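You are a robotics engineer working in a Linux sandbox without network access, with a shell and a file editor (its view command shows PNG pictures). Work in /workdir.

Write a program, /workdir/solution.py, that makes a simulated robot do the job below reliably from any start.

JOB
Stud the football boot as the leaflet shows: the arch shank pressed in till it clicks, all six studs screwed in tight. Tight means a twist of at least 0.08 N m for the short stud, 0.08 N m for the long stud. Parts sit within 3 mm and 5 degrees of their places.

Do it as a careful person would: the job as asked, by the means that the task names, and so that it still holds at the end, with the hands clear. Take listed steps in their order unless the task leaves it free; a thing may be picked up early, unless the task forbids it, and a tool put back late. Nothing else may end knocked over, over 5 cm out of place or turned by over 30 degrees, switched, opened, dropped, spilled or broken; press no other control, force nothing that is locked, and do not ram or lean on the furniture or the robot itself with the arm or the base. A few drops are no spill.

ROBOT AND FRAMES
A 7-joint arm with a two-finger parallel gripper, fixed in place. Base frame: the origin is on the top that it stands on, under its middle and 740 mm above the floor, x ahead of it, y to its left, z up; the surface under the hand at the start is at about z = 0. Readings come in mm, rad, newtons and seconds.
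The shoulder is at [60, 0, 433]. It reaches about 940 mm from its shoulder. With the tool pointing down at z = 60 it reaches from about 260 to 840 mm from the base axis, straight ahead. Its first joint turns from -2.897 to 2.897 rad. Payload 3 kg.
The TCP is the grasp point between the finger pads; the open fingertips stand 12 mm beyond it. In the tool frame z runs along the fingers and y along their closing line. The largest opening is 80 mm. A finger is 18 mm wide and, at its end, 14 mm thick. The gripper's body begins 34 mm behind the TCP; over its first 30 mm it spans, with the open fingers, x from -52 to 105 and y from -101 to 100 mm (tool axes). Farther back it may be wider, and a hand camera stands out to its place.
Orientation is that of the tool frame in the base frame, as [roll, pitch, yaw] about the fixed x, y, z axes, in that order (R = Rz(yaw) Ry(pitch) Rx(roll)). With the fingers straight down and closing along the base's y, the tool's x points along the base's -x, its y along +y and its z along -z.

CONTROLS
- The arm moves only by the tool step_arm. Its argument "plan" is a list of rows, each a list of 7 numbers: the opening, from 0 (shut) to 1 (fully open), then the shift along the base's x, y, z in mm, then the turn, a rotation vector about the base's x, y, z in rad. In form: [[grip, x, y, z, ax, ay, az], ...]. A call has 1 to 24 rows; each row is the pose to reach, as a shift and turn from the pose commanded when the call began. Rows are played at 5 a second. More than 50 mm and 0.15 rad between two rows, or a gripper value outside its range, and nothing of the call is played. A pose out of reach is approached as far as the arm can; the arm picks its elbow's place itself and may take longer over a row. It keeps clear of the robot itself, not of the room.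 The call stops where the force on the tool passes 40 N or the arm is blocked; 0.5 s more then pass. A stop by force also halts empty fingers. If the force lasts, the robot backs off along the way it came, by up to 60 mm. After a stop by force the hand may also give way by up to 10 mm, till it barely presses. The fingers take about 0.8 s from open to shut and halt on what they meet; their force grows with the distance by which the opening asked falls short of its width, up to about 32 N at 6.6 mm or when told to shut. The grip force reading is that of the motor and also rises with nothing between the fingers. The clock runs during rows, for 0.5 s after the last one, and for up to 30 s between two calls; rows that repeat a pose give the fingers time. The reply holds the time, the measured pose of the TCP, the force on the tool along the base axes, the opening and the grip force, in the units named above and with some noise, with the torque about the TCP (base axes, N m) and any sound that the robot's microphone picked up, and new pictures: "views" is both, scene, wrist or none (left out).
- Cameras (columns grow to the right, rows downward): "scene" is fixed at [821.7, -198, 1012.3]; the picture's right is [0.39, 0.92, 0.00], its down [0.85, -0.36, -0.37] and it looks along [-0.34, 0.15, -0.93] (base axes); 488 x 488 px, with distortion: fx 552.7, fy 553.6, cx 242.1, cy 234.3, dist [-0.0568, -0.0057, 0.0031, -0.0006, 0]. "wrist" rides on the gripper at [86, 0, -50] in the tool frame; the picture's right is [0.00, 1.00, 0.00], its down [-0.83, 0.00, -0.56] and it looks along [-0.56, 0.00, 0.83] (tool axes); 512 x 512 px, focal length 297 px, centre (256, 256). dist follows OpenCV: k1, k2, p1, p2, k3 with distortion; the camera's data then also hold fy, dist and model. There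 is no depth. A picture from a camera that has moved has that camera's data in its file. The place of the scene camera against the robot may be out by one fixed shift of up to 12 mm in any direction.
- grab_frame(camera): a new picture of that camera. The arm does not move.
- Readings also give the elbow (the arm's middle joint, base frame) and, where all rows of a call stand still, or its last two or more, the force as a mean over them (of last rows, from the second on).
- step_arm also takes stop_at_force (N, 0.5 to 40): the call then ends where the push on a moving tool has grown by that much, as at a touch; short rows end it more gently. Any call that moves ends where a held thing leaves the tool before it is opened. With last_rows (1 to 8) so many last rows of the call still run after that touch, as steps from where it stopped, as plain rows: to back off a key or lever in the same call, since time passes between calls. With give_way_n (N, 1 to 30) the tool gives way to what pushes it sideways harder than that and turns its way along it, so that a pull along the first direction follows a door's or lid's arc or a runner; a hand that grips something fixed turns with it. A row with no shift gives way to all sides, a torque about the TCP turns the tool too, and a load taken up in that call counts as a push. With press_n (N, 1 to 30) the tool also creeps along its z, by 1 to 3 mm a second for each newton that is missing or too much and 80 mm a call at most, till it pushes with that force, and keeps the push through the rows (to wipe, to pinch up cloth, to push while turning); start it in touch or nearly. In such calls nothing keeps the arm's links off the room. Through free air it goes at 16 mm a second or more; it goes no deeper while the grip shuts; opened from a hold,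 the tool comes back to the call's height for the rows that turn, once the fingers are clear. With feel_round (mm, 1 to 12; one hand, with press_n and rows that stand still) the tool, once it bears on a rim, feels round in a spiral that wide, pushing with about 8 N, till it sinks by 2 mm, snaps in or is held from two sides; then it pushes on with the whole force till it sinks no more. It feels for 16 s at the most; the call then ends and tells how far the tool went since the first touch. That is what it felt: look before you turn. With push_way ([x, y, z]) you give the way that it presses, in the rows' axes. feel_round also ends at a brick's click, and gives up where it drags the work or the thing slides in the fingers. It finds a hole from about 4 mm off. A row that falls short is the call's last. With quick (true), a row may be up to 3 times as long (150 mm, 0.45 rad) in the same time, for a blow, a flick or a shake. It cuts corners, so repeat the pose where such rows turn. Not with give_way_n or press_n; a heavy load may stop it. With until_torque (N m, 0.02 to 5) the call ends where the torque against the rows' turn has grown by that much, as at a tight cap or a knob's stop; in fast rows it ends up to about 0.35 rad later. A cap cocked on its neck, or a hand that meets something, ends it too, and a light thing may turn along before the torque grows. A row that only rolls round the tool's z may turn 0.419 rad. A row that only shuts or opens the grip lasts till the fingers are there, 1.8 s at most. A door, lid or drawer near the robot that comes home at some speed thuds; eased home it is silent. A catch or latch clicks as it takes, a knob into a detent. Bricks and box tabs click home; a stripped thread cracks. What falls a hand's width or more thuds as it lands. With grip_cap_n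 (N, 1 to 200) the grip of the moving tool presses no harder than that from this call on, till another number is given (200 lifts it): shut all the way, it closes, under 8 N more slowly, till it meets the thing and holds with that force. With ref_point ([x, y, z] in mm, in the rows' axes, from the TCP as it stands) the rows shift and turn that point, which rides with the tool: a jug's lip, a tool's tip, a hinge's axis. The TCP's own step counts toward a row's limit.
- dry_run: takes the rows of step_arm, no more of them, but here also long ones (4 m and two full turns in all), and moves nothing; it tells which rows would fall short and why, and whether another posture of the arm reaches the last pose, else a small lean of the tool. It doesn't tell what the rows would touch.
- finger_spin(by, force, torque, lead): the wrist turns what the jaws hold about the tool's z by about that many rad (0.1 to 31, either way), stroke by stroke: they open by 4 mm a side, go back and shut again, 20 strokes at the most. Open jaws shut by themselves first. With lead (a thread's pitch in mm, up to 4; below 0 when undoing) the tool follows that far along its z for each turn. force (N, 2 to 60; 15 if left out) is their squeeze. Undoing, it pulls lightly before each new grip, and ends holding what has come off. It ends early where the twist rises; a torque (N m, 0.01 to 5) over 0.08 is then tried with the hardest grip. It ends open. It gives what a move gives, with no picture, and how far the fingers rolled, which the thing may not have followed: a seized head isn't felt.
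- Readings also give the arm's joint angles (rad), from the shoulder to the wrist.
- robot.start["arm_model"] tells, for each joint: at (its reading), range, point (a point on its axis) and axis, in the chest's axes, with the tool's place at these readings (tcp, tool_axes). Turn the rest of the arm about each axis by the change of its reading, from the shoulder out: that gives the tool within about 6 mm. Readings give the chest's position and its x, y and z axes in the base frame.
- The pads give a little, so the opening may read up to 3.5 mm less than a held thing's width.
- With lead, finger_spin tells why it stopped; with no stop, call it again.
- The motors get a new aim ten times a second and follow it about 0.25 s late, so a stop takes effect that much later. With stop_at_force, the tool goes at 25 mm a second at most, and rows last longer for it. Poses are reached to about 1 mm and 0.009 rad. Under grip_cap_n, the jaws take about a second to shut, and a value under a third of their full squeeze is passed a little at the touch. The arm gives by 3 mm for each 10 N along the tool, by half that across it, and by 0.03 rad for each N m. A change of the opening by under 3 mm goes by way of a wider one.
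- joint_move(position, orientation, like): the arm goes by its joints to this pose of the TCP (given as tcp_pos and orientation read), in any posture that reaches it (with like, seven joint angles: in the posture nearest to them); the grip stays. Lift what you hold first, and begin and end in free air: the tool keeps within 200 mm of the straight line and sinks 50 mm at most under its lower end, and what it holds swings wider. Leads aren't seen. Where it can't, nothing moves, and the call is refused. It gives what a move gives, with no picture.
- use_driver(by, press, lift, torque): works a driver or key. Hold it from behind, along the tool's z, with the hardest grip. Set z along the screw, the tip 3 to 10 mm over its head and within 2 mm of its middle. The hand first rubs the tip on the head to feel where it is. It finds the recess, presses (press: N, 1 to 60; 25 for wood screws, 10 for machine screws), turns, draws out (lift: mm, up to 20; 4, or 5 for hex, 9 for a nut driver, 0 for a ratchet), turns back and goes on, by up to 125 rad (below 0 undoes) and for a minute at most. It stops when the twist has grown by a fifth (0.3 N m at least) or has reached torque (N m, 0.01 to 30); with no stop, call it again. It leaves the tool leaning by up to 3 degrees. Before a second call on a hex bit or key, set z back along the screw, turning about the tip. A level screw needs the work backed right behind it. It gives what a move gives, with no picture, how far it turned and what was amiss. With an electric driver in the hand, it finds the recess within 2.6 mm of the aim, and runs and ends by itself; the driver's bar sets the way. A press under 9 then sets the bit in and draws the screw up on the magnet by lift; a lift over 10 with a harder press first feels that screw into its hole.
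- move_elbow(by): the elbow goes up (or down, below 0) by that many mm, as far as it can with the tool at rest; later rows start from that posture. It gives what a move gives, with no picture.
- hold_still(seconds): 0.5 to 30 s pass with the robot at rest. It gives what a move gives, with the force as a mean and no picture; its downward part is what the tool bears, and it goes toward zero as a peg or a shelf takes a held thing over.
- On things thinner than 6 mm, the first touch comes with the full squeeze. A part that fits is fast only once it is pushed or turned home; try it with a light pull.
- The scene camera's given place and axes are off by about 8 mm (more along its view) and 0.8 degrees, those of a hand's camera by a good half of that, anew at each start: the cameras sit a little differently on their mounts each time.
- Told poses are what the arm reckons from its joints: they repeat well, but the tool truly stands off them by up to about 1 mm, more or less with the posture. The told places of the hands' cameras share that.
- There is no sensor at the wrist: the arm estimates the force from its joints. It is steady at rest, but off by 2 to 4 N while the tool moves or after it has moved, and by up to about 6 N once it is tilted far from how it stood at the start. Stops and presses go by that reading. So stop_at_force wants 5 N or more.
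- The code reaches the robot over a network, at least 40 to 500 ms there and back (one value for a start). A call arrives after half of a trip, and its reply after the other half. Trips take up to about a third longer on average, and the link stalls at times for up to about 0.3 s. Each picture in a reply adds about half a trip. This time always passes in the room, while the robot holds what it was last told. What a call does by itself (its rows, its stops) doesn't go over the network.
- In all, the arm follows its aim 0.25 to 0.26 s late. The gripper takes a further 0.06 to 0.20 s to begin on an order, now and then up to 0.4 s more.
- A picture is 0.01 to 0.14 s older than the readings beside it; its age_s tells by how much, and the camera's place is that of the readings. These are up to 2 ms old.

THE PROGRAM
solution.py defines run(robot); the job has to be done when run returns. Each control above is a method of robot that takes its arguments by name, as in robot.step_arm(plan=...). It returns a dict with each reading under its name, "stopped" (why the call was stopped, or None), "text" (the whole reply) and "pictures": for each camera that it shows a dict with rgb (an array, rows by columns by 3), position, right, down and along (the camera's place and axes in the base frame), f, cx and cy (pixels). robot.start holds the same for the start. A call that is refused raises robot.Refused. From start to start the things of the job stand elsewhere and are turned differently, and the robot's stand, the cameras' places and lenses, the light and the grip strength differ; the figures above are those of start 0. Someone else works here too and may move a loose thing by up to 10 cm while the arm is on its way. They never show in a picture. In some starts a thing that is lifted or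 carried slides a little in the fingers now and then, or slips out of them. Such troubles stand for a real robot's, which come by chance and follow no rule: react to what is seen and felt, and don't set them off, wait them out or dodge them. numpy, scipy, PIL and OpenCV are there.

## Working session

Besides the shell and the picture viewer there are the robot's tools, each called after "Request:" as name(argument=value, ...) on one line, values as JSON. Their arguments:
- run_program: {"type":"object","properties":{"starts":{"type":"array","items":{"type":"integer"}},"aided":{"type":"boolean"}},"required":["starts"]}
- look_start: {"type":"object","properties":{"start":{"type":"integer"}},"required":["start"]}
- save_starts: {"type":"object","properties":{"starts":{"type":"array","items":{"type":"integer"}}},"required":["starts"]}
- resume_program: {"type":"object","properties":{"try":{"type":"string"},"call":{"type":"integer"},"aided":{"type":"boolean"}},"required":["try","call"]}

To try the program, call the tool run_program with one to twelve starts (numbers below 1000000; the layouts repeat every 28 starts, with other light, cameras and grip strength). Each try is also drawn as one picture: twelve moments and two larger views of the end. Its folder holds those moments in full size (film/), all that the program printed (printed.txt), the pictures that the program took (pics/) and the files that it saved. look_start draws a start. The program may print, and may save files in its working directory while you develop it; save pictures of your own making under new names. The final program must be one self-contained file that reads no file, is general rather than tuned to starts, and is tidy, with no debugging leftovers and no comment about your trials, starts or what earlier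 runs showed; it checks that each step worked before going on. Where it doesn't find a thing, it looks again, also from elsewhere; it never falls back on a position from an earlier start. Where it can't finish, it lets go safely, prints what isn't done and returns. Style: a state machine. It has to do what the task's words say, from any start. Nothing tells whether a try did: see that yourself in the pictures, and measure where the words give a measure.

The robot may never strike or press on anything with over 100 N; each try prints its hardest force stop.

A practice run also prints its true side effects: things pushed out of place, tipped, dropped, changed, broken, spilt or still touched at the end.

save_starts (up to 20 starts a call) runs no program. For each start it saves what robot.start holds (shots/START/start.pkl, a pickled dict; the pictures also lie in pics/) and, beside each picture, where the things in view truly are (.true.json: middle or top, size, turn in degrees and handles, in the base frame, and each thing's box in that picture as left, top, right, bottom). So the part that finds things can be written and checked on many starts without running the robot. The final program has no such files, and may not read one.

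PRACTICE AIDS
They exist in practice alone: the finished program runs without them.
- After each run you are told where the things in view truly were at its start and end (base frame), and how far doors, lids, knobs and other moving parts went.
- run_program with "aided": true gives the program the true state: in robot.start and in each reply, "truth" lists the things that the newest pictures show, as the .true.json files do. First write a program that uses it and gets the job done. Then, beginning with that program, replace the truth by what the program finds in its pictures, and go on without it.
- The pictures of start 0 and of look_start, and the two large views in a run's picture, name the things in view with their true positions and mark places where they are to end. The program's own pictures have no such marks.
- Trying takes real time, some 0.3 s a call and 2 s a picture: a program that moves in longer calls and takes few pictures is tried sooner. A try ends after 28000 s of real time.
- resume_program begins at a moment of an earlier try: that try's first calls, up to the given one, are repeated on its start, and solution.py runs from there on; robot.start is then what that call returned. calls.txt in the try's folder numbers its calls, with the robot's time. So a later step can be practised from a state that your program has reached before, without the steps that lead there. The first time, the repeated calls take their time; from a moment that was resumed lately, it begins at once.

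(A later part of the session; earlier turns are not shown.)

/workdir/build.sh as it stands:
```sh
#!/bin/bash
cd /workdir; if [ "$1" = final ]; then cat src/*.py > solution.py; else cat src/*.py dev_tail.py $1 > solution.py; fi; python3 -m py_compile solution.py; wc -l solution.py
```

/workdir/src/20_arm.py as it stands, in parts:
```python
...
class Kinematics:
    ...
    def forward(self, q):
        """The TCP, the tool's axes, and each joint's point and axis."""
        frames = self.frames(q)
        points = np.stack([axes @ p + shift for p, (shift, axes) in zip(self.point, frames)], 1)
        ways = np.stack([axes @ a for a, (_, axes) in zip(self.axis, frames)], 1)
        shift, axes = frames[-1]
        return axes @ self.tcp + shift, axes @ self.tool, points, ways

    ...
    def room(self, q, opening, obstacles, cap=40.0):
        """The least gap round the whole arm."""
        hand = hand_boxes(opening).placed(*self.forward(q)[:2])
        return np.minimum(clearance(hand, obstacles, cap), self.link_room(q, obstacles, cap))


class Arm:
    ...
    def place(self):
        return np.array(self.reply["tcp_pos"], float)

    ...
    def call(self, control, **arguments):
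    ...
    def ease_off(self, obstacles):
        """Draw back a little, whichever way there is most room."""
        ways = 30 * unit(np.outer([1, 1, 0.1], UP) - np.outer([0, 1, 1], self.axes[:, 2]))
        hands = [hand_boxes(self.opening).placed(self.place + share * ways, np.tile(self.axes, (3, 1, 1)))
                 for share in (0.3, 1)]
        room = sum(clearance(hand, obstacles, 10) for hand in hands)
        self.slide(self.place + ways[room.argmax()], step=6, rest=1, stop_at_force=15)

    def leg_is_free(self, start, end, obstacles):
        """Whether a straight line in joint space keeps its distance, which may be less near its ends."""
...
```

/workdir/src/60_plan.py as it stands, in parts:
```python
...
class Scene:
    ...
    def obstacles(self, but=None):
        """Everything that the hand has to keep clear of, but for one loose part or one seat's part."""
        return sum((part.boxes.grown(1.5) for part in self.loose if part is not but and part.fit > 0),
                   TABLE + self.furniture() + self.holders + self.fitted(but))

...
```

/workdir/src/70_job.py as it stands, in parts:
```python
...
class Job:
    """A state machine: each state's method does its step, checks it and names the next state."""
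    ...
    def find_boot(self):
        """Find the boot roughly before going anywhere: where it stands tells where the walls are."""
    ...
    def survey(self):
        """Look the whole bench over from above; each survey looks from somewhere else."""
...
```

View /workdir/runs/028_start201/film.png

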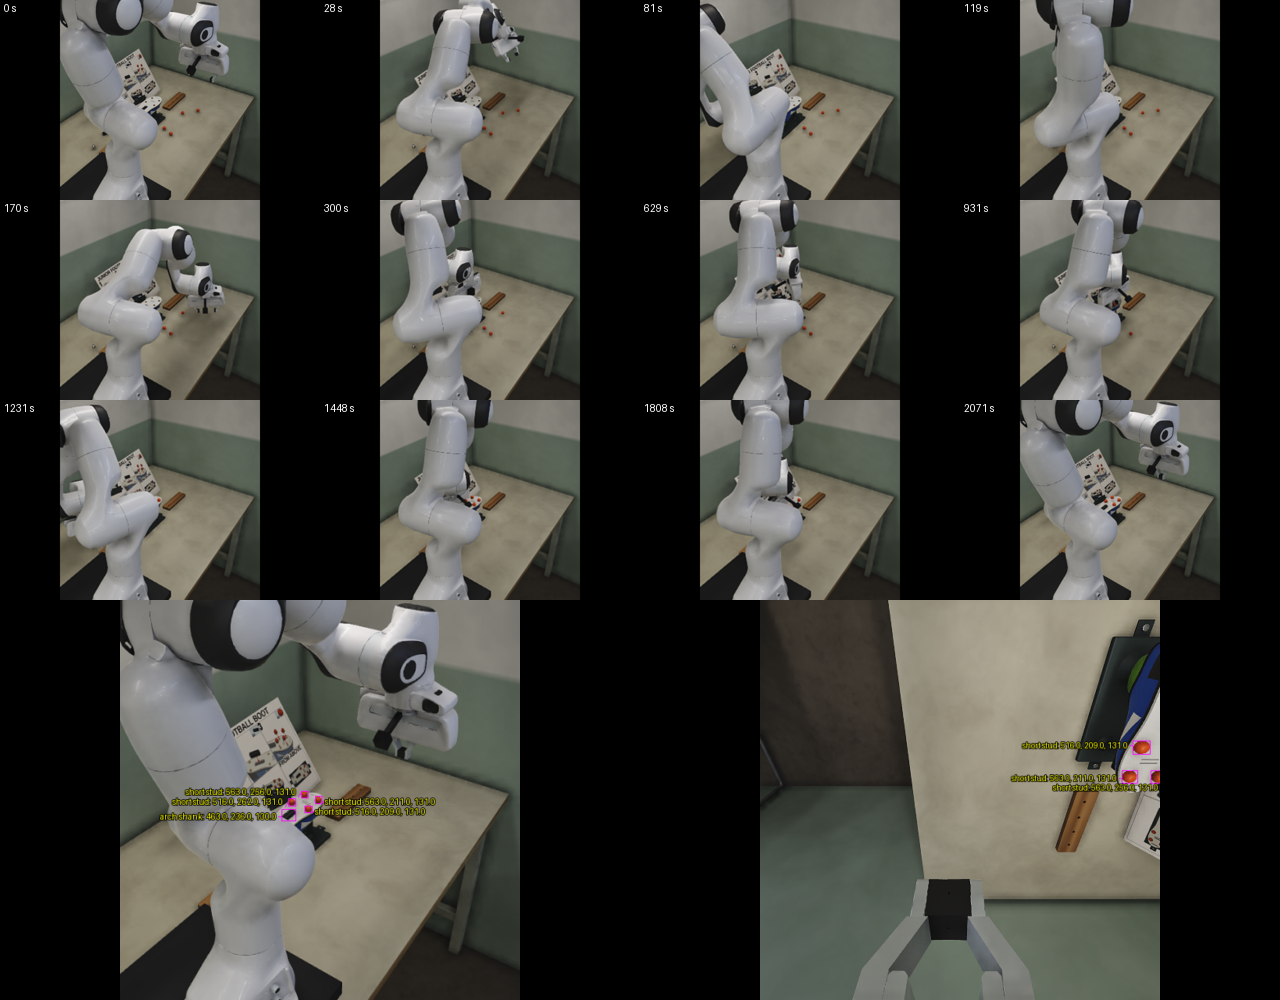

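```bash
cd /workdir && awk '$1>=150 && $1<=520' runs/028_start209/detail.txt | grep -v "HEARD\|fit " | cut -c1-130; awk '$1>=700 && $1<=800' runs/028_start211/detail.txt | cut -c1-190; grep -h "spin" runs/028_start208/detail.txt | sed -n 5,11p | cut -c1-100
```

```text
  152   pick lean -32 up -32 [ 0.  -0.   8.5] 34.0 
  157 GRIP: the short stud is not where it was
  172 found short stud [ -16.9  -58.  -118. ] t0 142 T none
  182   pick lean -28 up -28 [ 0. -0.  8.] 34.0 
  194    gripped 16.8 INSERT
  209    touch [26.23 23.91 15.98] [0.6, 0.3, -2.3] True 16.8
  212    play 0.1 [26.2 23.8 16. ]
  215   in [26. 27.] clicked True
  295    spin 19 0.115 (19.007, False) [25.9 26.1 19.1] [ 0.13  0.37  0.29  2.5  -0.37  0.3  -1.34]
  368    spin 19 0.115 (18.169, True) [25.6 26.3 16.2] [ 0.13  0.38  0.28  2.51 -0.37  0.28 -1.34]
  414    spin 6.4 0.115 (6.405, False) [26.1 26.1 17. ] [ 0.11  0.38  0.31  2.49 -0.39  0.32 -1.33]
  442    spin 6.4 0.115 (6.405, False) [25.8 26.7 16.6] [ 0.08  0.39  0.33  2.5  -0.41  0.3  -1.32]
  463    spin 6.4 0.115 (1.484, True) [25.7 26.  17.1] [ 0.07  0.39  0.34  2.5  -0.42  0.31 -1.31]
  484    spin 6.4 0.115 (1.501, True) [25.6 26.3 16.5] [ 0.06  0.39  0.35  2.5  -0.46  0.29 -1.28]
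  494    touch [26.44 26.81 24.88] [-0.9, -0.1, 0.3] True 0.0
  495   tight after 53.0
  510 found short stud [ 387.7   61.2 -118. ] t0 166 T none
  517   pick lean 12 up 12 [0. 0. 6.] 34.0 
  701    fit short stud 3 [ 187.3  -86.6 -117.8] 0:146 42:122 90:112 T none
  701 found short stud [ 187.3  -86.6 -117.8] t0 146 T none
  726   pick lean -20 up -20 [ 2.  -0.   6.5] 34.0 
  732    refit [ 1.75 -2.59] 150
  740    gripped 16.8 INSERT
  746    REFUSED joint_move it found no way there; nothing moved [ 0.16  0.62 -0.87  2.65 -1.83 -0.28 -2.37] [ 0.1   0.08 -0.36  2.65 -0.87  0.51 -2.84]
  746    no way [ 0.02  0.03  0.17  2.82 -0.05  0.65 -3.17]
  746    REFUSED joint_move it found no way there; nothing moved [ 0.16  0.62 -0.87  2.65 -1.83 -0.28 -2.37] [ 0.31  0.17 -0.68  2.74 -0.84  0.27 -2.42]
  746    no way [ 0.55 -0.   -0.43  2.88  0.53  0.55 -2.73]
  750    REFUSED joint_move it found no way there; nothing moved [ 0.59  0.63 -1.27  2.62 -2.23 -0.52 -1.94] [ 0.12  0.27 -0.53  2.63 -1.32  0.03 -2.43]
  750    no way [-0.9   0.05  1.04  2.82  0.01  0.64 -3.  ]
  750    REFUSED joint_move it found no way there; nothing moved [ 0.59  0.63 -1.27  2.62 -2.23 -0.52 -1.94] [ 0.73  0.23 -0.93  2.75 -1.43  0.09 -2.77]
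  750    no way [ 0.1  -0.01  0.14  2.89 -0.64  0.52 -3.61]
  750    REFUSED joint_move it found no way there; nothing moved [ 0.59  0.63 -1.27  2.62 -2.23 -0.52 -1.94] [ 0.11  0.25 -0.56  2.71 -1.18 -0.02 -2.15]
  750    no way [-0.81 -0.05  0.98  2.92  0.97  0.47 -2.59]
  750    REFUSED joint_move it found no way there; nothing moved [ 0.59  0.63 -1.27  2.62 -2.23 -0.52 -1.94] [ 1.07  0.64 -1.3   2.7  -1.21 -0.15 -0.74]
  750    no way [ 2.04  0.66 -1.38  2.87  0.82  0.6   1.67]
  750 INSERT: the arm cannot get there
  754    REFUSED joint_move it found no way there; nothing moved [ 0.69  0.59 -1.38  2.6  -2.37 -0.58 -1.8 ] [ 0.69  0.46 -0.63  2.37 -1.26  0.22 -2.55]
  754    no way [ 0.71  0.7   0.05  2.15 -0.22  0.64 -3.23]
  760    REFUSED joint_move it found no way there; nothing moved [ 0.75  0.11 -1.41  2.27 -2.76 -0.42 -1.16] [ 0.11  0.15 -0.46  2.39 -1.85 -0.07 -1.12]
  760    no way [-0.07  0.84  0.54  2.36 -0.58  0.1  -1.19]
  764    REFUSED joint_move it found no way there; nothing moved [ 0.94  0.32 -1.06  2.33 -1.77 -0.3  -0.4 ] [ 1.19  0.56 -0.77  2.38 -0.77 -0.22  0.37]
  764    no way [ 1.41  0.79 -0.45  2.44  0.22 -0.12  1.13]
  764    REFUSED joint_move it found no way there; nothing moved [ 0.94  0.32 -1.06  2.33 -1.77 -0.3  -0.4 ] [ 0.64  0.51 -0.34  2.33 -0.49 -0.08 -1.32]
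  764    no way [ 0.34  0.7   0.39  2.34  0.79  0.14 -2.24]
  764    REFUSED joint_move it found no way there; nothing moved [ 0.94  0.32 -1.06  2.33 -1.77 -0.3  -0.4 ] [ 1.35  0.65 -0.91  2.27 -0.49  0.13  0.66]
  764    no way [ 1.75  0.98 -0.76  2.21  0.79  0.57  1.72]
  764    REFUSED joint_move it found no way there; nothing moved [ 0.94  0.32 -1.06  2.33 -1.77 -0.3  -0.4 ] [ 0.61  0.54 -0.29  2.26 -1.5   0.2  -1.93]
  764    no way [ 0.28  0.76  0.47  2.2  -1.22  0.71 -3.46]
  764 LAY_DOWN: the arm cannot get there
  784    touch [-199.8  -179.27 -109.86] [0.3, -0.5, -0.3] True 16.8
  787   laid [-200.  -180.  -116.3] t0
  800    fit short stud 2 [-200.3 -180.3 -117.8] 0:169 42:90 107:75 T none
  556    spin 19 0.115 (18.204, True) [72.9 20.8 17.8] [ 0.3   0.4   0.22  2.44 -0.25  0.34 -1.08]
  591    spin 6.4 0.115 (6.405, False) [72.6 21.7 17.5] [ 0.3   0.4   0.22  2.44 -0.29  0.31 -1.05]
  606    spin 6.4 0.115 (0.035, True) [72.6 21.2 17.4] [ 0.28  0.4   0.23  2.44 -0.29  0.32 -1.06]
  741    spin 19 0.115 (19.007, False) [ 25.9 -25.9  19.4] [ 0.23  0.29  0.24  2.65 -0.34  0.23 -1.0
  814    spin 19 0.115 (18.204, True) [ 24.8 -25.8  15.8] [ 0.22  0.3   0.24  2.64 -0.4   0.23 -0.99
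  828    spin 6.4 0.115 (0.035, True) [ 26.  -26.8  16.4] [ 0.17  0.3   0.28  2.65 -0.37  0.21 -1.02
  966    spin 19 0.115 (19.007, False) [ 73.2 -23.9  19.5] [ 0.15  0.36  0.28  2.51 -0.34  0.3  -1.1
```

```bash
cd /workdir && cat > x_jm.py <<'E'


# dev only: which joint moves are refused
def _run(J):
    J.find_boot(); J.survey(); A = J.arm; M = A.model; ob = J.scene.obstacles(); rng = np.random.default_rng(int(abs(J.scene.boot.origin[1]))); out = []
    while len(out) < 450:
        a = A.q; b = np.clip(a + rng.normal(0, [0.4, 0.25, 0.4, 0.15, 0.8, 0.3, 0.7], (300, 7)) * rng.uniform(0.2, 1), M.low, M.high)
        tcp, tool = M.forward(b)[:2]
        ok = (tool[:, 2, 2] < -0.75) & (b[:, 5] < max(0.6, a[5] - 0.1)) & (np.abs(b[:, 2]) < 1.5) & (M.room(b, 80, ob) > 25) & (np.abs(b[:, 0]) < 2.2)
        for q in b[ok][:4]:
            if not A.leg_is_free(a, q, ob): continue
            (place,), (axes,), _, _ = M.forward(q[None])
            try: A.call("joint_move", position=place.tolist(), like=q.tolist(), orientation=Rotation.from_matrix(axes).as_euler("xyz").tolist())
            except NoWay: out.append((a, q, None)); continue
            out.append((a, q, A.q)); break
        else:
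            if not ok.any() or rng.uniform() < 0.1: A.ease_off(ob)
        if A.reply['clock'] > 2500: break
    pickle.dump(out, open('moves.pkl', 'wb'))
Job.run = _run
E
./build.sh x_jm.py
```

```text
1774 solution.py
```

Request:
run_program(starts=[211,200], aided=true)

```text
start 211: the program ran to its end; ended at 888 s after 480 calls; force stops 0; side effects: none; picture: runs/029_start211/film.png
truly, at the start (base frame, mm): arch shank middle [532.0, 119.0, 6.0], turned 173.0 degrees; short stud middle [328.0, 177.0, 10.0], turned -127.0 degrees; short stud middle [192.0, -18.0, 10.0], turned 90.0 degrees; short stud middle [179.0, -292.0, 10.0], turned -173.0 degrees; long stud middle [457.0, -41.0, 11.0], turned -73.0 degrees; long stud middle [416.0, 203.0, 11.0], turned -102.0 degrees; leaflet middle [557.0, -159.0, 133.0], turned -131.0 degrees; long oak holder middle [194.0, -138.0, 7.0], turned -135.0 degrees
truly, at the end (base frame, mm): arch shank middle [532.0, 119.0, 6.0], turned 173.0 degrees; short stud middle [328.0, 177.0, 10.0], turned -127.0 degrees; short stud middle [192.0, -18.0, 10.0], turned 90.0 degrees; short stud middle [179.0, -292.0, 10.0], turned -173.0 degrees; long stud middle [457.0, -41.0, 11.0], turned -73.0 degrees; long stud middle [416.0, 203.0, 11.0], turned -102.0 degrees; leaflet middle [557.0, -159.0, 133.0], turned -131.0 degrees; long oak holder middle [194.0, -138.0, 7.0], turned -135.0 degrees

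start 200: the program ran to its end; ended at 810 s after 487 calls; force stops 0; side effects: none; picture: runs/029_start200/film.png
truly, at the start (base frame, mm): arch shank middle [285.0, -117.0, 6.0], turned -119.0 degrees; short stud middle [386.0, -211.0, 10.0], turned -123.0 degrees; short stud middle [458.0, -274.0, 10.0], turned -169.0 degrees; short stud middle [739.0, -459.0, 10.0], turned -55.0 degrees; short stud middle [638.0, -392.0, 10.0], turned 84.0 degrees; long stud middle [419.0, 25.0, 11.0], turned -169.0 degrees; long stud middle [622.0, -130.0, 11.0], turned 129.0 degrees; leaflet middle [687.0, 21.0, 133.0], turned -48.0 degrees; long oak holder middle [668.0, -336.0, 7.0], turned -45.0 degrees; short oak holder middle [329.0, 60.0, 7.0], turned -45.0 degrees
truly, at the end (base frame, mm): arch shank middle [285.0, -117.0, 6.0], turned -119.0 degrees; short stud middle [386.0, -211.0, 10.0], turned -123.0 degrees; short stud middle [458.0, -274.0, 10.0], turned -169.0 degrees; short stud middle [739.0, -459.0, 10.0], turned -55.0 degrees; short stud middle [638.0, -392.0, 10.0], turned 84.0 degrees; long stud middle [419.0, 25.0, 11.0], turned -169.0 degrees; long stud middle [622.0, -130.0, 11.0], turned 129.0 degrees
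```

```bash
cd /workdir && ls && wc -l src/*.py && cat build.sh && cat src/10_geometry.py src/20_arm.py
```

```text
__pycache__
ba0.py
build.sh
crops.py
dev.py
dev_tail.py
e1.py
e2.py
e3.py
ed.py
explib.py
geo0.py
kin.py
mont.py
pics
rep.sh
runs
scn.py
shots
solution.py
src
start0
t1.py
t10.py
t11.py
t12.py
t13.py
t14.py
t15.py
t16.py
t17.py
t18.py
t19.py
t2.py
t20.py
t21.py
t22.py
t23.py
t24.py
t25.py
t26.py
t27.py
t28.py
t29.py
t3.py
t30.py
t31.py
t32.py
t33.py
t4.py
t5.py
t6.py
t7.py
t8.py
t9.py
t_arm.py
tmp
x_drop.py
x_jm.py
x_tilt.py
  162 src/10_geometry.py
  308 src/20_arm.py
   71 src/30_things.py
  165 src/40_camera.py
  203 src/50_parts.py
   58 src/55_survey.py
  309 src/60_plan.py
  402 src/70_job.py
 1678 total
#!/bin/bash
cd /workdir; if [ "$1" = final ]; then cat src/*.py > solution.py; else cat src/*.py dev_tail.py $1 > solution.py; fi; python3 -m py_compile solution.py; wc -l solution.py
"""Stud a football boot: press the arch shank in, then screw in the short and the long studs.

Lengths are in mm and angles in rad. A tool pose is a TCP position and a matrix of the tool's axes.
"""
from dataclasses import dataclass, replace
from enum import Enum, auto
from itertools import islice, product

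import cv2
import numpy as np
from scipy.optimize import least_squares
from scipy.spatial.transform import Rotation

UP = np.array([0.0, 0.0, 1.0])
FULL_OPENING, FINGERTIP = 80.0, 12.0


class Trouble(Exception):
    """A step did not work out."""


class NoWay(Trouble):
    """A move cannot be made; nothing was touched."""


# --------------------------------------------------------------------------------------------------
# Geometry
# --------------------------------------------------------------------------------------------------

def norm(v):
    return np.linalg.norm(v, axis=-1)


def unit(v):
    return v / np.maximum(norm(v), 1e-9)[..., None]


def turn(vector):
    """The matrix of a rotation vector (or of a stack of them)."""
    return Rotation.from_rotvec(vector).as_matrix()


def turn_between(start, end):
    """The rotation vector, in base axes, that takes one set of axes to another."""
    return Rotation.from_matrix(end @ np.swapaxes(start, -1, -2)).as_rotvec()


def about_z(angle):
    return turn(np.multiply.outer(angle, UP))


def about_y(angle):
    return turn(np.multiply.outer(angle, [0.0, 1.0, 0.0]))


def apply(axes, vector):
    return np.einsum("...ij,...j->...i", axes, vector)


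def apply_back(axes, vector):
    return np.einsum("...ji,...j->...i", axes, vector)


def heading(vector):
    return np.arctan2(vector[..., 1], vector[..., 0])


def combinations(*choices):
    return [a.ravel() for a in np.meshgrid(*choices, indexing="ij")]


def climb(score, trials, steps, rounds=6):
    """The best of some trial values, refined on ever finer grids; and its score."""
    around = np.stack(combinations(*[[0, -1, 1] if step else [0] for step in steps]), -1) * steps
    for finer in range(rounds + 1):
        scores = score(trials)
        best = trials[scores.argmax()]
        trials = best + around * 0.65 ** finer
    return best, scores.max()


def tool_axes(yaw, lean=0.0):
    """Fingers down with a level closing line; a positive lean raises the camera's side."""
    return about_z(yaw) @ np.diag([-1.0, 1.0, -1.0]) @ about_y(lean)


@dataclass
class Boxes:
    """Oriented boxes, each grown all round by its radius."""
    centre: np.ndarray
    axes: np.ndarray
    half: np.ndarray
    radius: np.ndarray

    @staticmethod
    def of(*spans):
        """From rows of (x0, x1, y0, y1, z0, z1, radius)."""
        spans = np.array(spans, float).reshape(-1, 7)
        low, high = spans[:, 0:6:2], spans[:, 1:6:2]
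        return Boxes((low + high) / 2, np.tile(np.eye(3), (len(spans), 1, 1)), (high - low) / 2, spans[:, 6])

    def placed(self, origin, axes):
        """Moved to a pose; a stack of poses gives a stack of sets."""
        origin, axes = np.asarray(origin, float)[..., None, :], axes[..., None, :, :]
        return Boxes(origin + apply(axes, self.centre), axes @ self.axes, self.half, self.radius)

    def only(self, which):
        return Boxes(self.centre[..., which, :], self.axes[..., which, :, :], self.half[which], self.radius[which])

    def grown(self, by):
        return Boxes(self.centre, self.axes, self.half, self.radius + by)

    def corners(self):
        signs = np.stack(combinations([-1, 1], [-1, 1], [-1, 1]), -1)
        reach = (self.half + self.radius[:, None])[:, None] * signs
        return self.centre[:, None] + apply(self.axes[:, None], reach)

    def __add__(self, other):
        return Boxes(np.concatenate([self.centre, other.centre], -2), np.concatenate([self.axes, other.axes], -3),
                     np.concatenate([self.half, other.half]), np.concatenate([self.radius, other.radius]))

    def distance(self, points):
        """From each point to each box."""
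        local = apply_back(self.axes, points[..., None, :] - self.centre)
        return norm(np.maximum(np.abs(local) - self.half, 0)) - self.radius

    def hide(self, eye, points):
        """Whether a box lies between the eye and each point."""
        hidden = np.zeros(np.broadcast_shapes(eye.shape, points.shape)[:-1], bool)
        for centre, axes, half in zip(self.centre, self.axes, self.half + self.radius[:, None]):
            start, way = (eye - centre) @ axes, (points - eye) @ axes + 1e-9
            first, second = (-half - start) / way, (half - start) / way
            enter, leave = np.minimum(first, second).max(-1), np.maximum(first, second).min(-1)
            hidden |= (enter < leave) & (leave > 0) & (enter < 1)
        return hidden


def clearance(movers, fixed, cap=40.0):
    """For each set in a stack of box sets: its least gap to the fixed boxes, by separating axes."""
    if len(movers.centre) > 500:
        blocks = (replace(movers, centre=movers.centre[i:i + 500], axes=movers.axes[i:i + 500])
                  for i in range(0, len(movers.centre), 500))
        return np.concatenate([clearance(block, fixed, cap) for block in blocks])
    gaps = np.full(len(movers.centre), float(cap))
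    bound = norm(movers.half) + movers.radius
    n, a, b = np.nonzero(fixed.distance(movers.centre) - bound[:, None] < cap)
    axes_a, half_a, half_b = movers.axes[n, a], movers.half[a], fixed.half[b]
    axes_b = np.swapaxes(axes_a, 1, 2) @ fixed.axes[b]
    offset = apply_back(axes_a, fixed.centre[b] - movers.centre[n, a])
    on_b = offset
    for _ in range(3):
        on_a = np.clip(on_b, -half_a, half_a)
        on_b = offset + apply(axes_b, np.clip(apply_back(axes_b, on_a - offset), -half_b, half_b))
    faces_a, faces_b = np.broadcast_to(np.eye(3), axes_b.shape), np.swapaxes(axes_b, 1, 2)
    edges = np.cross(faces_a[:, :, None], faces_b[:, None]).reshape(-1, 9, 3)
    ways = unit(np.concatenate([faces_a, faces_b, edges, (on_b - on_a)[:, None]], 1))
    apart = np.abs(apply(ways, offset)) - apply(np.abs(ways), half_a) - apply(np.abs(ways @ axes_b), half_b)
    apart = np.where(norm(ways) > 0.5, apart, -np.inf).max(1)
    np.minimum.at(gaps, n, apart - movers.radius[a] - fixed.radius[b])
    return gaps


# --------------------------------------------------------------------------------------------------
# The arm: its shape, its kinematics and its moves
# --------------------------------------------------------------------------------------------------

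CAMERA_PLACE = np.array([86.0, 0.0, -50.0])
CAMERA_LOOK = np.array([-0.5623, 0.0, 0.8269])
HAND = Boxes.of(
    (-23, 23, -100, 100, -64, -35, 1),
    (-31, 31, -103, 100, -105, -64, 1),
    (-52, -24, -21, 21, -77, -45, 0),
    (-26, 26, -104, 101, -142, -105, 2),
    (-34, 34, -34, 34, -160, -115, 14),
) + Boxes.of((-8, 8, -13, 13, -34, -1, 0)).placed(CAMERA_PLACE, about_y(-0.597)) \
  + Boxes.of((0, 62, -5, 5, -5, 5, 2)).placed([28, 0, -88], about_y(-0.38))
# Per link: the joint whose point the boxes are measured from, with all joints at zero.
LINKS = {
    2: (3, Boxes.of((-40, 0, -55, 55, -60, 40, 75))),
    4: (4, Boxes.of((-17, 17, 75, 95, -150, 17, 47), (-10, 10, -10, 65, -260, -190, 57))),
    5: (4, Boxes.of((-92, 8, -16, 16, -42, 12, 50))),
}
STAND = Boxes.of((-203, 145, -131, 218, 68, 100, 0), (-30, 30, -30, 30, -50, 0, 88),
                 (-230, -130, 140, 240, 100, 1500, 0))
COLUMN = Boxes.of((0, 60, -10, 10, 100, 200, 87), (60, 60, 0, 0, 200, 433, 127))


def finger_boxes(opening, shut_to=None):
    """The fingers at an opening, or the space that they sweep as they shut from there."""
    outer, inner = opening / 2, (shut_to or opening) / 2
    return Boxes.of(
        (-9, 9, inner, outer + 14, -7, 12, 0), (-10.5, 10.5, inner, outer + 26, -34, -7, 1),
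        (-9, 9, -outer - 14, -inner, -7, 12, 0), (-10.5, 10.5, -outer - 26, -inner, -34, -7, 1))


def hand_boxes(opening):
    return HAND + finger_boxes(opening)


class Kinematics:
    """The arm's model, worked for whole stacks of postures at once."""
    LIMIT_MARGIN = 0.04

    def __init__(self, start):
        model, chest = start["arm_model"], np.array(start["chest position"], float)
        low, high = np.array(model["range"]).T
        self.low, self.high = low + self.LIMIT_MARGIN, high - self.LIMIT_MARGIN
        self.high[[3, 5]] = np.minimum(self.high[[3, 5]], [2.92, 2.4])
        self.point, self.axis = np.array(model["point"]) + chest, unit(np.array(model["axis"], float))
        self.tcp = np.array(model["tcp"]) + chest
        self.tool = Rotation.from_matrix(np.array(model["tool_axes"]).T).as_matrix()
        zero = -np.array([model["at"]])
        (self.tcp,), (self.tool,), (self.point,), (self.axis,) = self.forward(zero)
        self.shoulder = self.point[0]

    def frames(self, q):
        """The motion of each link away from the zero posture, as (shift, axes)."""
        shift, axes, frames = np.zeros((len(q), 3)), np.eye(3), []
        for point, axis, angle in zip(self.point, self.axis, q.T[:, :, None, None]):
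            skew = np.cross(np.eye(3), axis)
            pivot = axes @ point + shift
            axes = axes @ (np.eye(3) + np.sin(angle) * skew + (1 - np.cos(angle)) * (skew @ skew))
            shift = pivot - axes @ point
            frames.append((shift, axes))
        return frames

    def forward(self, q):
        """The TCP, the tool's axes, and each joint's point and axis."""
        frames = self.frames(q)
        points = np.stack([axes @ p + shift for p, (shift, axes) in zip(self.point, frames)], 1)
        ways = np.stack([axes @ a for a, (_, axes) in zip(self.axis, frames)], 1)
        shift, axes = frames[-1]
        return axes @ self.tcp + shift, axes @ self.tool, points, ways

    def link_boxes(self, q):
        frames = self.frames(q)
        sets = [boxes.placed(frames[link][1] @ self.point[joint] + frames[link][0], frames[link][1])
                for link, (joint, boxes) in LINKS.items()]
        return sum(sets[1:], sets[0])

    def strain(self, q):
        """How awkward a posture is (near a limit, elbow swung out, wrist turned over), and the slope of that."""
        under, over = np.maximum(self.low + 0.4 - q, 0), np.maximum(q - self.high + 0.4, 0)
        swing = q * [0, 0, 0.25, 0, 0.1, 0, 0]
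        turned_over = np.clip(np.abs(q[..., 4]) - 0.9, 0, 1) * np.clip(1.5 - 3 * q[..., 5], 0, 1.5)
        return (4 * (under ** 2 + over ** 2) + swing * q).sum(-1) + turned_over, 8 * (over - under) + 2 * swing

    def wrist_room(self, q):
        """How far the last joint can still turn the way that tightens."""
        return self.high[6] - q[6]

    def solve(self, place, axes, q, rounds=45, relax=0.15):
        """Postures for poses, from the given ones on; and which of them get there."""
        q = np.clip(q, self.low, self.high)
        for i in range(rounds + 1):
            tcp, tool, points, ways = self.forward(q)
            error = np.concatenate([(place - tcp) / 300, turn_between(tool, axes)], -1)
            if i == rounds:
                return q, (norm(error[:, :3]) < 0.001) & (norm(error[:, 3:]) < 0.003)
            jacobian = np.concatenate([np.cross(ways, tcp[:, None] - points) / 300, ways], -1)
            drift = -self.strain(q)[1] * (relax if i < rounds - 10 else 0)
            free = np.ones_like(q)
            for _ in range(2):
                columns = jacobian * free[..., None]
                normal = np.swapaxes(columns, 1, 2) @ columns + (1e-4 + 0.02 * norm(error)[:, None, None]) * np.eye(6)
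                wanted = error - apply_back(columns, drift)
                step = drift * free + apply(columns, np.linalg.solve(normal, wanted[..., None])[..., 0])
                free = free * ~((q <= self.low) & (step < 0) | (q >= self.high) & (step > 0))
            q = np.clip(q + step * np.minimum(1, 0.5 / np.maximum(norm(step), 1e-9))[:, None], self.low, self.high)

    def postures(self, places, axes):
        """Several postures for each pose, as the pose's index and the joint angles."""
        swing, roll = combinations([0.0, -0.9, 0.9], [0.0, -1.9, 1.9])
        index = np.repeat(np.arange(len(places)), len(swing))
        places, axes = places[index], axes[index]
        seed = np.zeros((len(index), 7))
        seed[:, 2], seed[:, 4] = np.resize(swing, len(index)), np.resize(roll, len(index))
        seed[:, 0] = heading(places - 200 * axes[:, :, 2] - self.shoulder) - 0.8 * seed[:, 2]
        seed[:, [1, 3, 5]] = 0.4, 2.2, 0.6
        left = np.swapaxes(self.forward(seed)[1], 1, 2) @ axes
        spin = np.arctan2(left[:, 1, 0] - left[:, 0, 1], left[:, 0, 0] + left[:, 1, 1])
        middle = (self.low[6] + self.high[6]) / 2
        seed[:, 6] = middle + (spin - middle + np.pi) % (2 * np.pi) - np.pi
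        q, good = self.solve(places, axes, seed)
        good &= q[:, 3] > 0.55
        return index[good], q[good]

    def link_room(self, q, obstacles, cap=40.0):
        """The least gap between the links and the obstacles, or between the arm and its own column."""
        links = self.link_boxes(q)
        ends = links.only(slice(1, None)).grown(-40) + HAND.placed(*self.forward(q)[:2])
        return np.minimum(clearance(links, obstacles, cap), clearance(ends, COLUMN, cap))

    def room(self, q, opening, obstacles, cap=40.0):
        """The least gap round the whole arm."""
        hand = hand_boxes(opening).placed(*self.forward(q)[:2])
        return np.minimum(clearance(hand, obstacles, cap), self.link_room(q, obstacles, cap))


class Arm:
    """The robot's controls in terms of absolute poses, with the latest readings."""
    TRAVEL_GAP = 22.0

    def __init__(self, robot):
        self.robot, self.reply = robot, robot.start
        self.model = Kinematics(robot.start)
        self.grip, self.clicked = 1.0, False
        self.random = np.random.default_rng(0)

    @property
    def place(self):
        return np.array(self.reply["tcp_pos"], float)

    @property
    def axes(self):
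        return Rotation.from_euler("xyz", self.reply["orientation"]).as_matrix()

    @property
    def q(self):
        return np.array(self.reply["joint angles"], float)

    @property
    def opening(self):
        return self.reply["gripper_width"]

    def call(self, control, **arguments):
        try:
            self.reply = getattr(self.robot, control)(**arguments)
        except self.robot.Refused as refusal:
            raise NoWay(f"{control} was refused: {refusal}") from None
        heard = str(self.reply.get("heard"))
        self.clicked = (self.clicked or "snap" in heard or "click" in heard) and "pop" not in heard
        return self.reply

    def rows(self, shifts, **options):
        return self.call("step_arm", plan=[[self.grip, *map(float, shift)] for shift in shifts], **options)

    def set_opening(self, opening):
        self.grip = float(opening) / FULL_OPENING
        self.rows(np.zeros((1, 6)))

    def shift_to(self, place, axes=None):
        return np.concatenate([place - self.place, turn_between(self.axes, self.axes if axes is None else axes)])

    def slide(self, place, axes=None, step=12.0, rest=0, **options):
        """Go straight to a pose, by so many mm a row."""
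        shift = self.shift_to(place, axes)
        count = int(np.clip(np.ceil(max(norm(shift[:3]) / step, norm(shift[3:]) / 0.1)), 1, 24 - rest))
        shares = np.minimum(np.arange(1, count + rest + 1) / count, 1)
        return self.rows(np.outer(shares, shift), **options)

    def settle(self, place, axes, within=0.35):
        """Work off what is left between the tool and a pose in free air."""
        for _ in range(4):
            if self.slide(place, axes, rest=2)["stopped"]:
                raise Trouble(f"the arm was stopped: {self.reply['stopped']}")
            if norm(place - self.place) < within:
                return
        if norm(place - self.place) > 1.5:
            raise Trouble("the arm does not get to its aim")

    def touch(self, place, axes, above, below, force=7):
        """Lower the tool through a place until it bears on something; the height that it gets to."""
        self.settle(place + above * UP, axes)
        self.slide(place - below * UP, axes, step=1, rest=1, stop_at_force=force)
        return self.place[2]

    def play(self):
        """How far the tool follows a small push from side to side, along the fingers' closing line."""
        side, ends = self.axes[:, 1], []
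        for shift in (2.5, -5, 2.5):
            self.rows([np.append(shift * side, np.zeros(3))] * 2)
            ends.append(self.place @ side)
        return ends[0] - ends[1]

    def feel_for_hole(self):
        self.rows(np.zeros((4, 6)), press_n=8, feel_round=5, push_way=[0, 0, -1])

    def spin(self, by, lead, torque):
        """Turn what is between the fingers, then unwind; how far they rolled and whether the torque was reached."""
        axes, wrist = self.axes, self.q[6]
        reply = self.call("finger_spin", by=float(by), lead=lead, torque=torque)
        self.grip = self.opening / FULL_OPENING
        wound = turn_between(axes, self.axes) @ axes[:, 2]
        wound += 2 * np.pi * round((1.2 * (self.q[6] - wrist) - wound) / (2 * np.pi))
        shares = np.linspace(0, 1, min(int(abs(wound) / 0.3) + 2, 24))
        self.rows([[0, 0, 2, *(-share * wound * self.axes[:, 2])] for share in shares])
        return reply["fingers rolled"], "rose to the torque" in (reply["stopped"] or "")

    def ease_off(self, obstacles):
        """Draw back a little, whichever way there is most room."""
        ways = 30 * unit(np.outer([1, 1, 0.1], UP) - np.outer([0, 1, 1], self.axes[:, 2]))
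        hands = [hand_boxes(self.opening).placed(self.place + share * ways, np.tile(self.axes, (3, 1, 1)))
                 for share in (0.3, 1)]
        room = sum(clearance(hand, obstacles, 10) for hand in hands)
        self.slide(self.place + ways[room.argmax()], step=6, rest=1, stop_at_force=15)

    def leg_is_free(self, start, end, obstacles):
        """Whether a straight line in joint space keeps its distance, which may be less near its ends."""
        count = int(np.ceil(np.abs(end - start) @ [70, 70, 50, 50, 25, 30, 12])) + 2
        q = np.linspace(start, end, count)
        room = self.model.room(q, self.opening, obstacles, self.TRAVEL_GAP)
        tcp = self.model.forward(q)[0]
        gone = np.concatenate([[0], np.cumsum(norm(np.diff(tcp, axis=0)) + 30 * norm(np.diff(q, axis=0)))])
        wanted = np.minimum(room[0] - 2 + 0.08 * gone, room[-1] - 2 + 0.08 * (gone[-1] - gone))
        return bool(np.all(room >= np.minimum(wanted, self.TRAVEL_GAP - 3)))

    def ways_out(self, q, obstacles):
        """Chains of postures that lead on from this one by drawing back and up."""
        tcp, tool = self.model.forward(q[None])[:2]
        back, up = combinations([0, 40, 90], [0, 40, 90, 160, 240])
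        places = tcp - np.outer(back, tool[0, :, 2]) + np.outer(up, UP)
        raised, _ = self.model.solve(places, tool, np.tile(q, (len(places), 1)), rounds=15, relax=0)
        raised = raised[1:][self.model.room(raised[1:], self.opening, obstacles) >= self.TRAVEL_GAP]
        chains = [[q, r] for r in raised if self.leg_is_free(q, r, obstacles)]
        return [[q]] + (chains or [self.wriggle_out(q, obstacles) for _ in range(3)])

    def wriggle_out(self, q, obstacles):
        """A chain of short legs from a tight posture towards more room."""
        chain = [q]
        for _ in range(10):
            steps = self.random.normal(0, [0.1, 0.06, 0.1, 0.06, 0.2, 0.15, 0.3], (500, 7))
            trials = np.clip(chain[-1] + steps * self.random.uniform(0.2, 1, (500, 1)), self.model.low, self.model.high)
            roomiest = trials[np.argsort(-self.model.room(trials, self.opening, obstacles))[:100:5]]
            chain += islice((trial for trial in roomiest if self.leg_is_free(chain[-1], trial, obstacles)), 1)
            if self.model.room(chain[-1][None], self.opening, obstacles)[0] >= self.TRAVEL_GAP:
                break
        return chain

    def route(self, goal, obstacles):
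        """A short chain of postures from here to the goal, grown from both ends."""
        start = self.q
        if self.leg_is_free(start, goal, obstacles):
            return [goal]
        trees = self.ways_out(start, obstacles), self.ways_out(goal, obstacles)
        pairs = sorted(product(*trees), key=lambda pair: sum(
            norm(chain[-1] - chain[0]) + self.model.strain(chain[-1])[0] for chain in pair))
        for out, back in pairs[:80]:
            if self.leg_is_free(out[-1], back[-1], obstacles):
                return out[1:] + back[::-1]
        for attempt in range(400):
            a, b = (tree[self.random.integers(len(tree))][-1] for tree in trees)
            via = a + (b - a) * self.random.uniform() + self.random.normal(0, 0.15 + attempt / 800, 7)
            via = np.clip(via - [0, 0.2, 0, 0, 0, 0, 0], self.model.low, self.model.high)
            if via[3] < 0.55 or self.model.room(via[None], self.opening, obstacles)[0] < self.TRAVEL_GAP:
                continue
            out, back = (next((chain + [via] for chain in sorted(tree, key=lambda chain: norm(chain[-1] - via))[:3]
                               if self.leg_is_free(chain[-1], via, obstacles)), None) for tree in trees)
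            if out and back:
                return out[1:] + back[-2::-1]
            for tree, chain in zip(trees, (out, back)):
                tree += [chain] if chain else []
        raise NoWay("there is no free way for the arm")

    def travel(self, goal, obstacles):
        """Go to a posture round the obstacles, in legs short enough to be run as planned."""
        start = self.q
        for end in self.route(goal, obstacles):
            count = int(np.ceil(np.max(np.abs(end - start) / [0.9, 0.7, 0.9, 0.9, 1.3, 1.0, 2.0]))) or 1
            for q in np.linspace(start, end, count + 1)[1:]:
                (place,), (axes,), (points,), _ = self.model.forward(q[None])
                self.call("joint_move", position=place.tolist(), like=q.tolist(),
                          orientation=Rotation.from_matrix(axes).as_euler("xyz").tolist())
                if self.reply["stopped"]:
                    raise Trouble(f"the arm was stopped: {self.reply['stopped']}")
                if norm(self.place - place) > 8 or norm(self.reply["elbow"] - points[3]) > 70:
                    raise NoWay("the arm took another posture than the one planned")
            start = end
```

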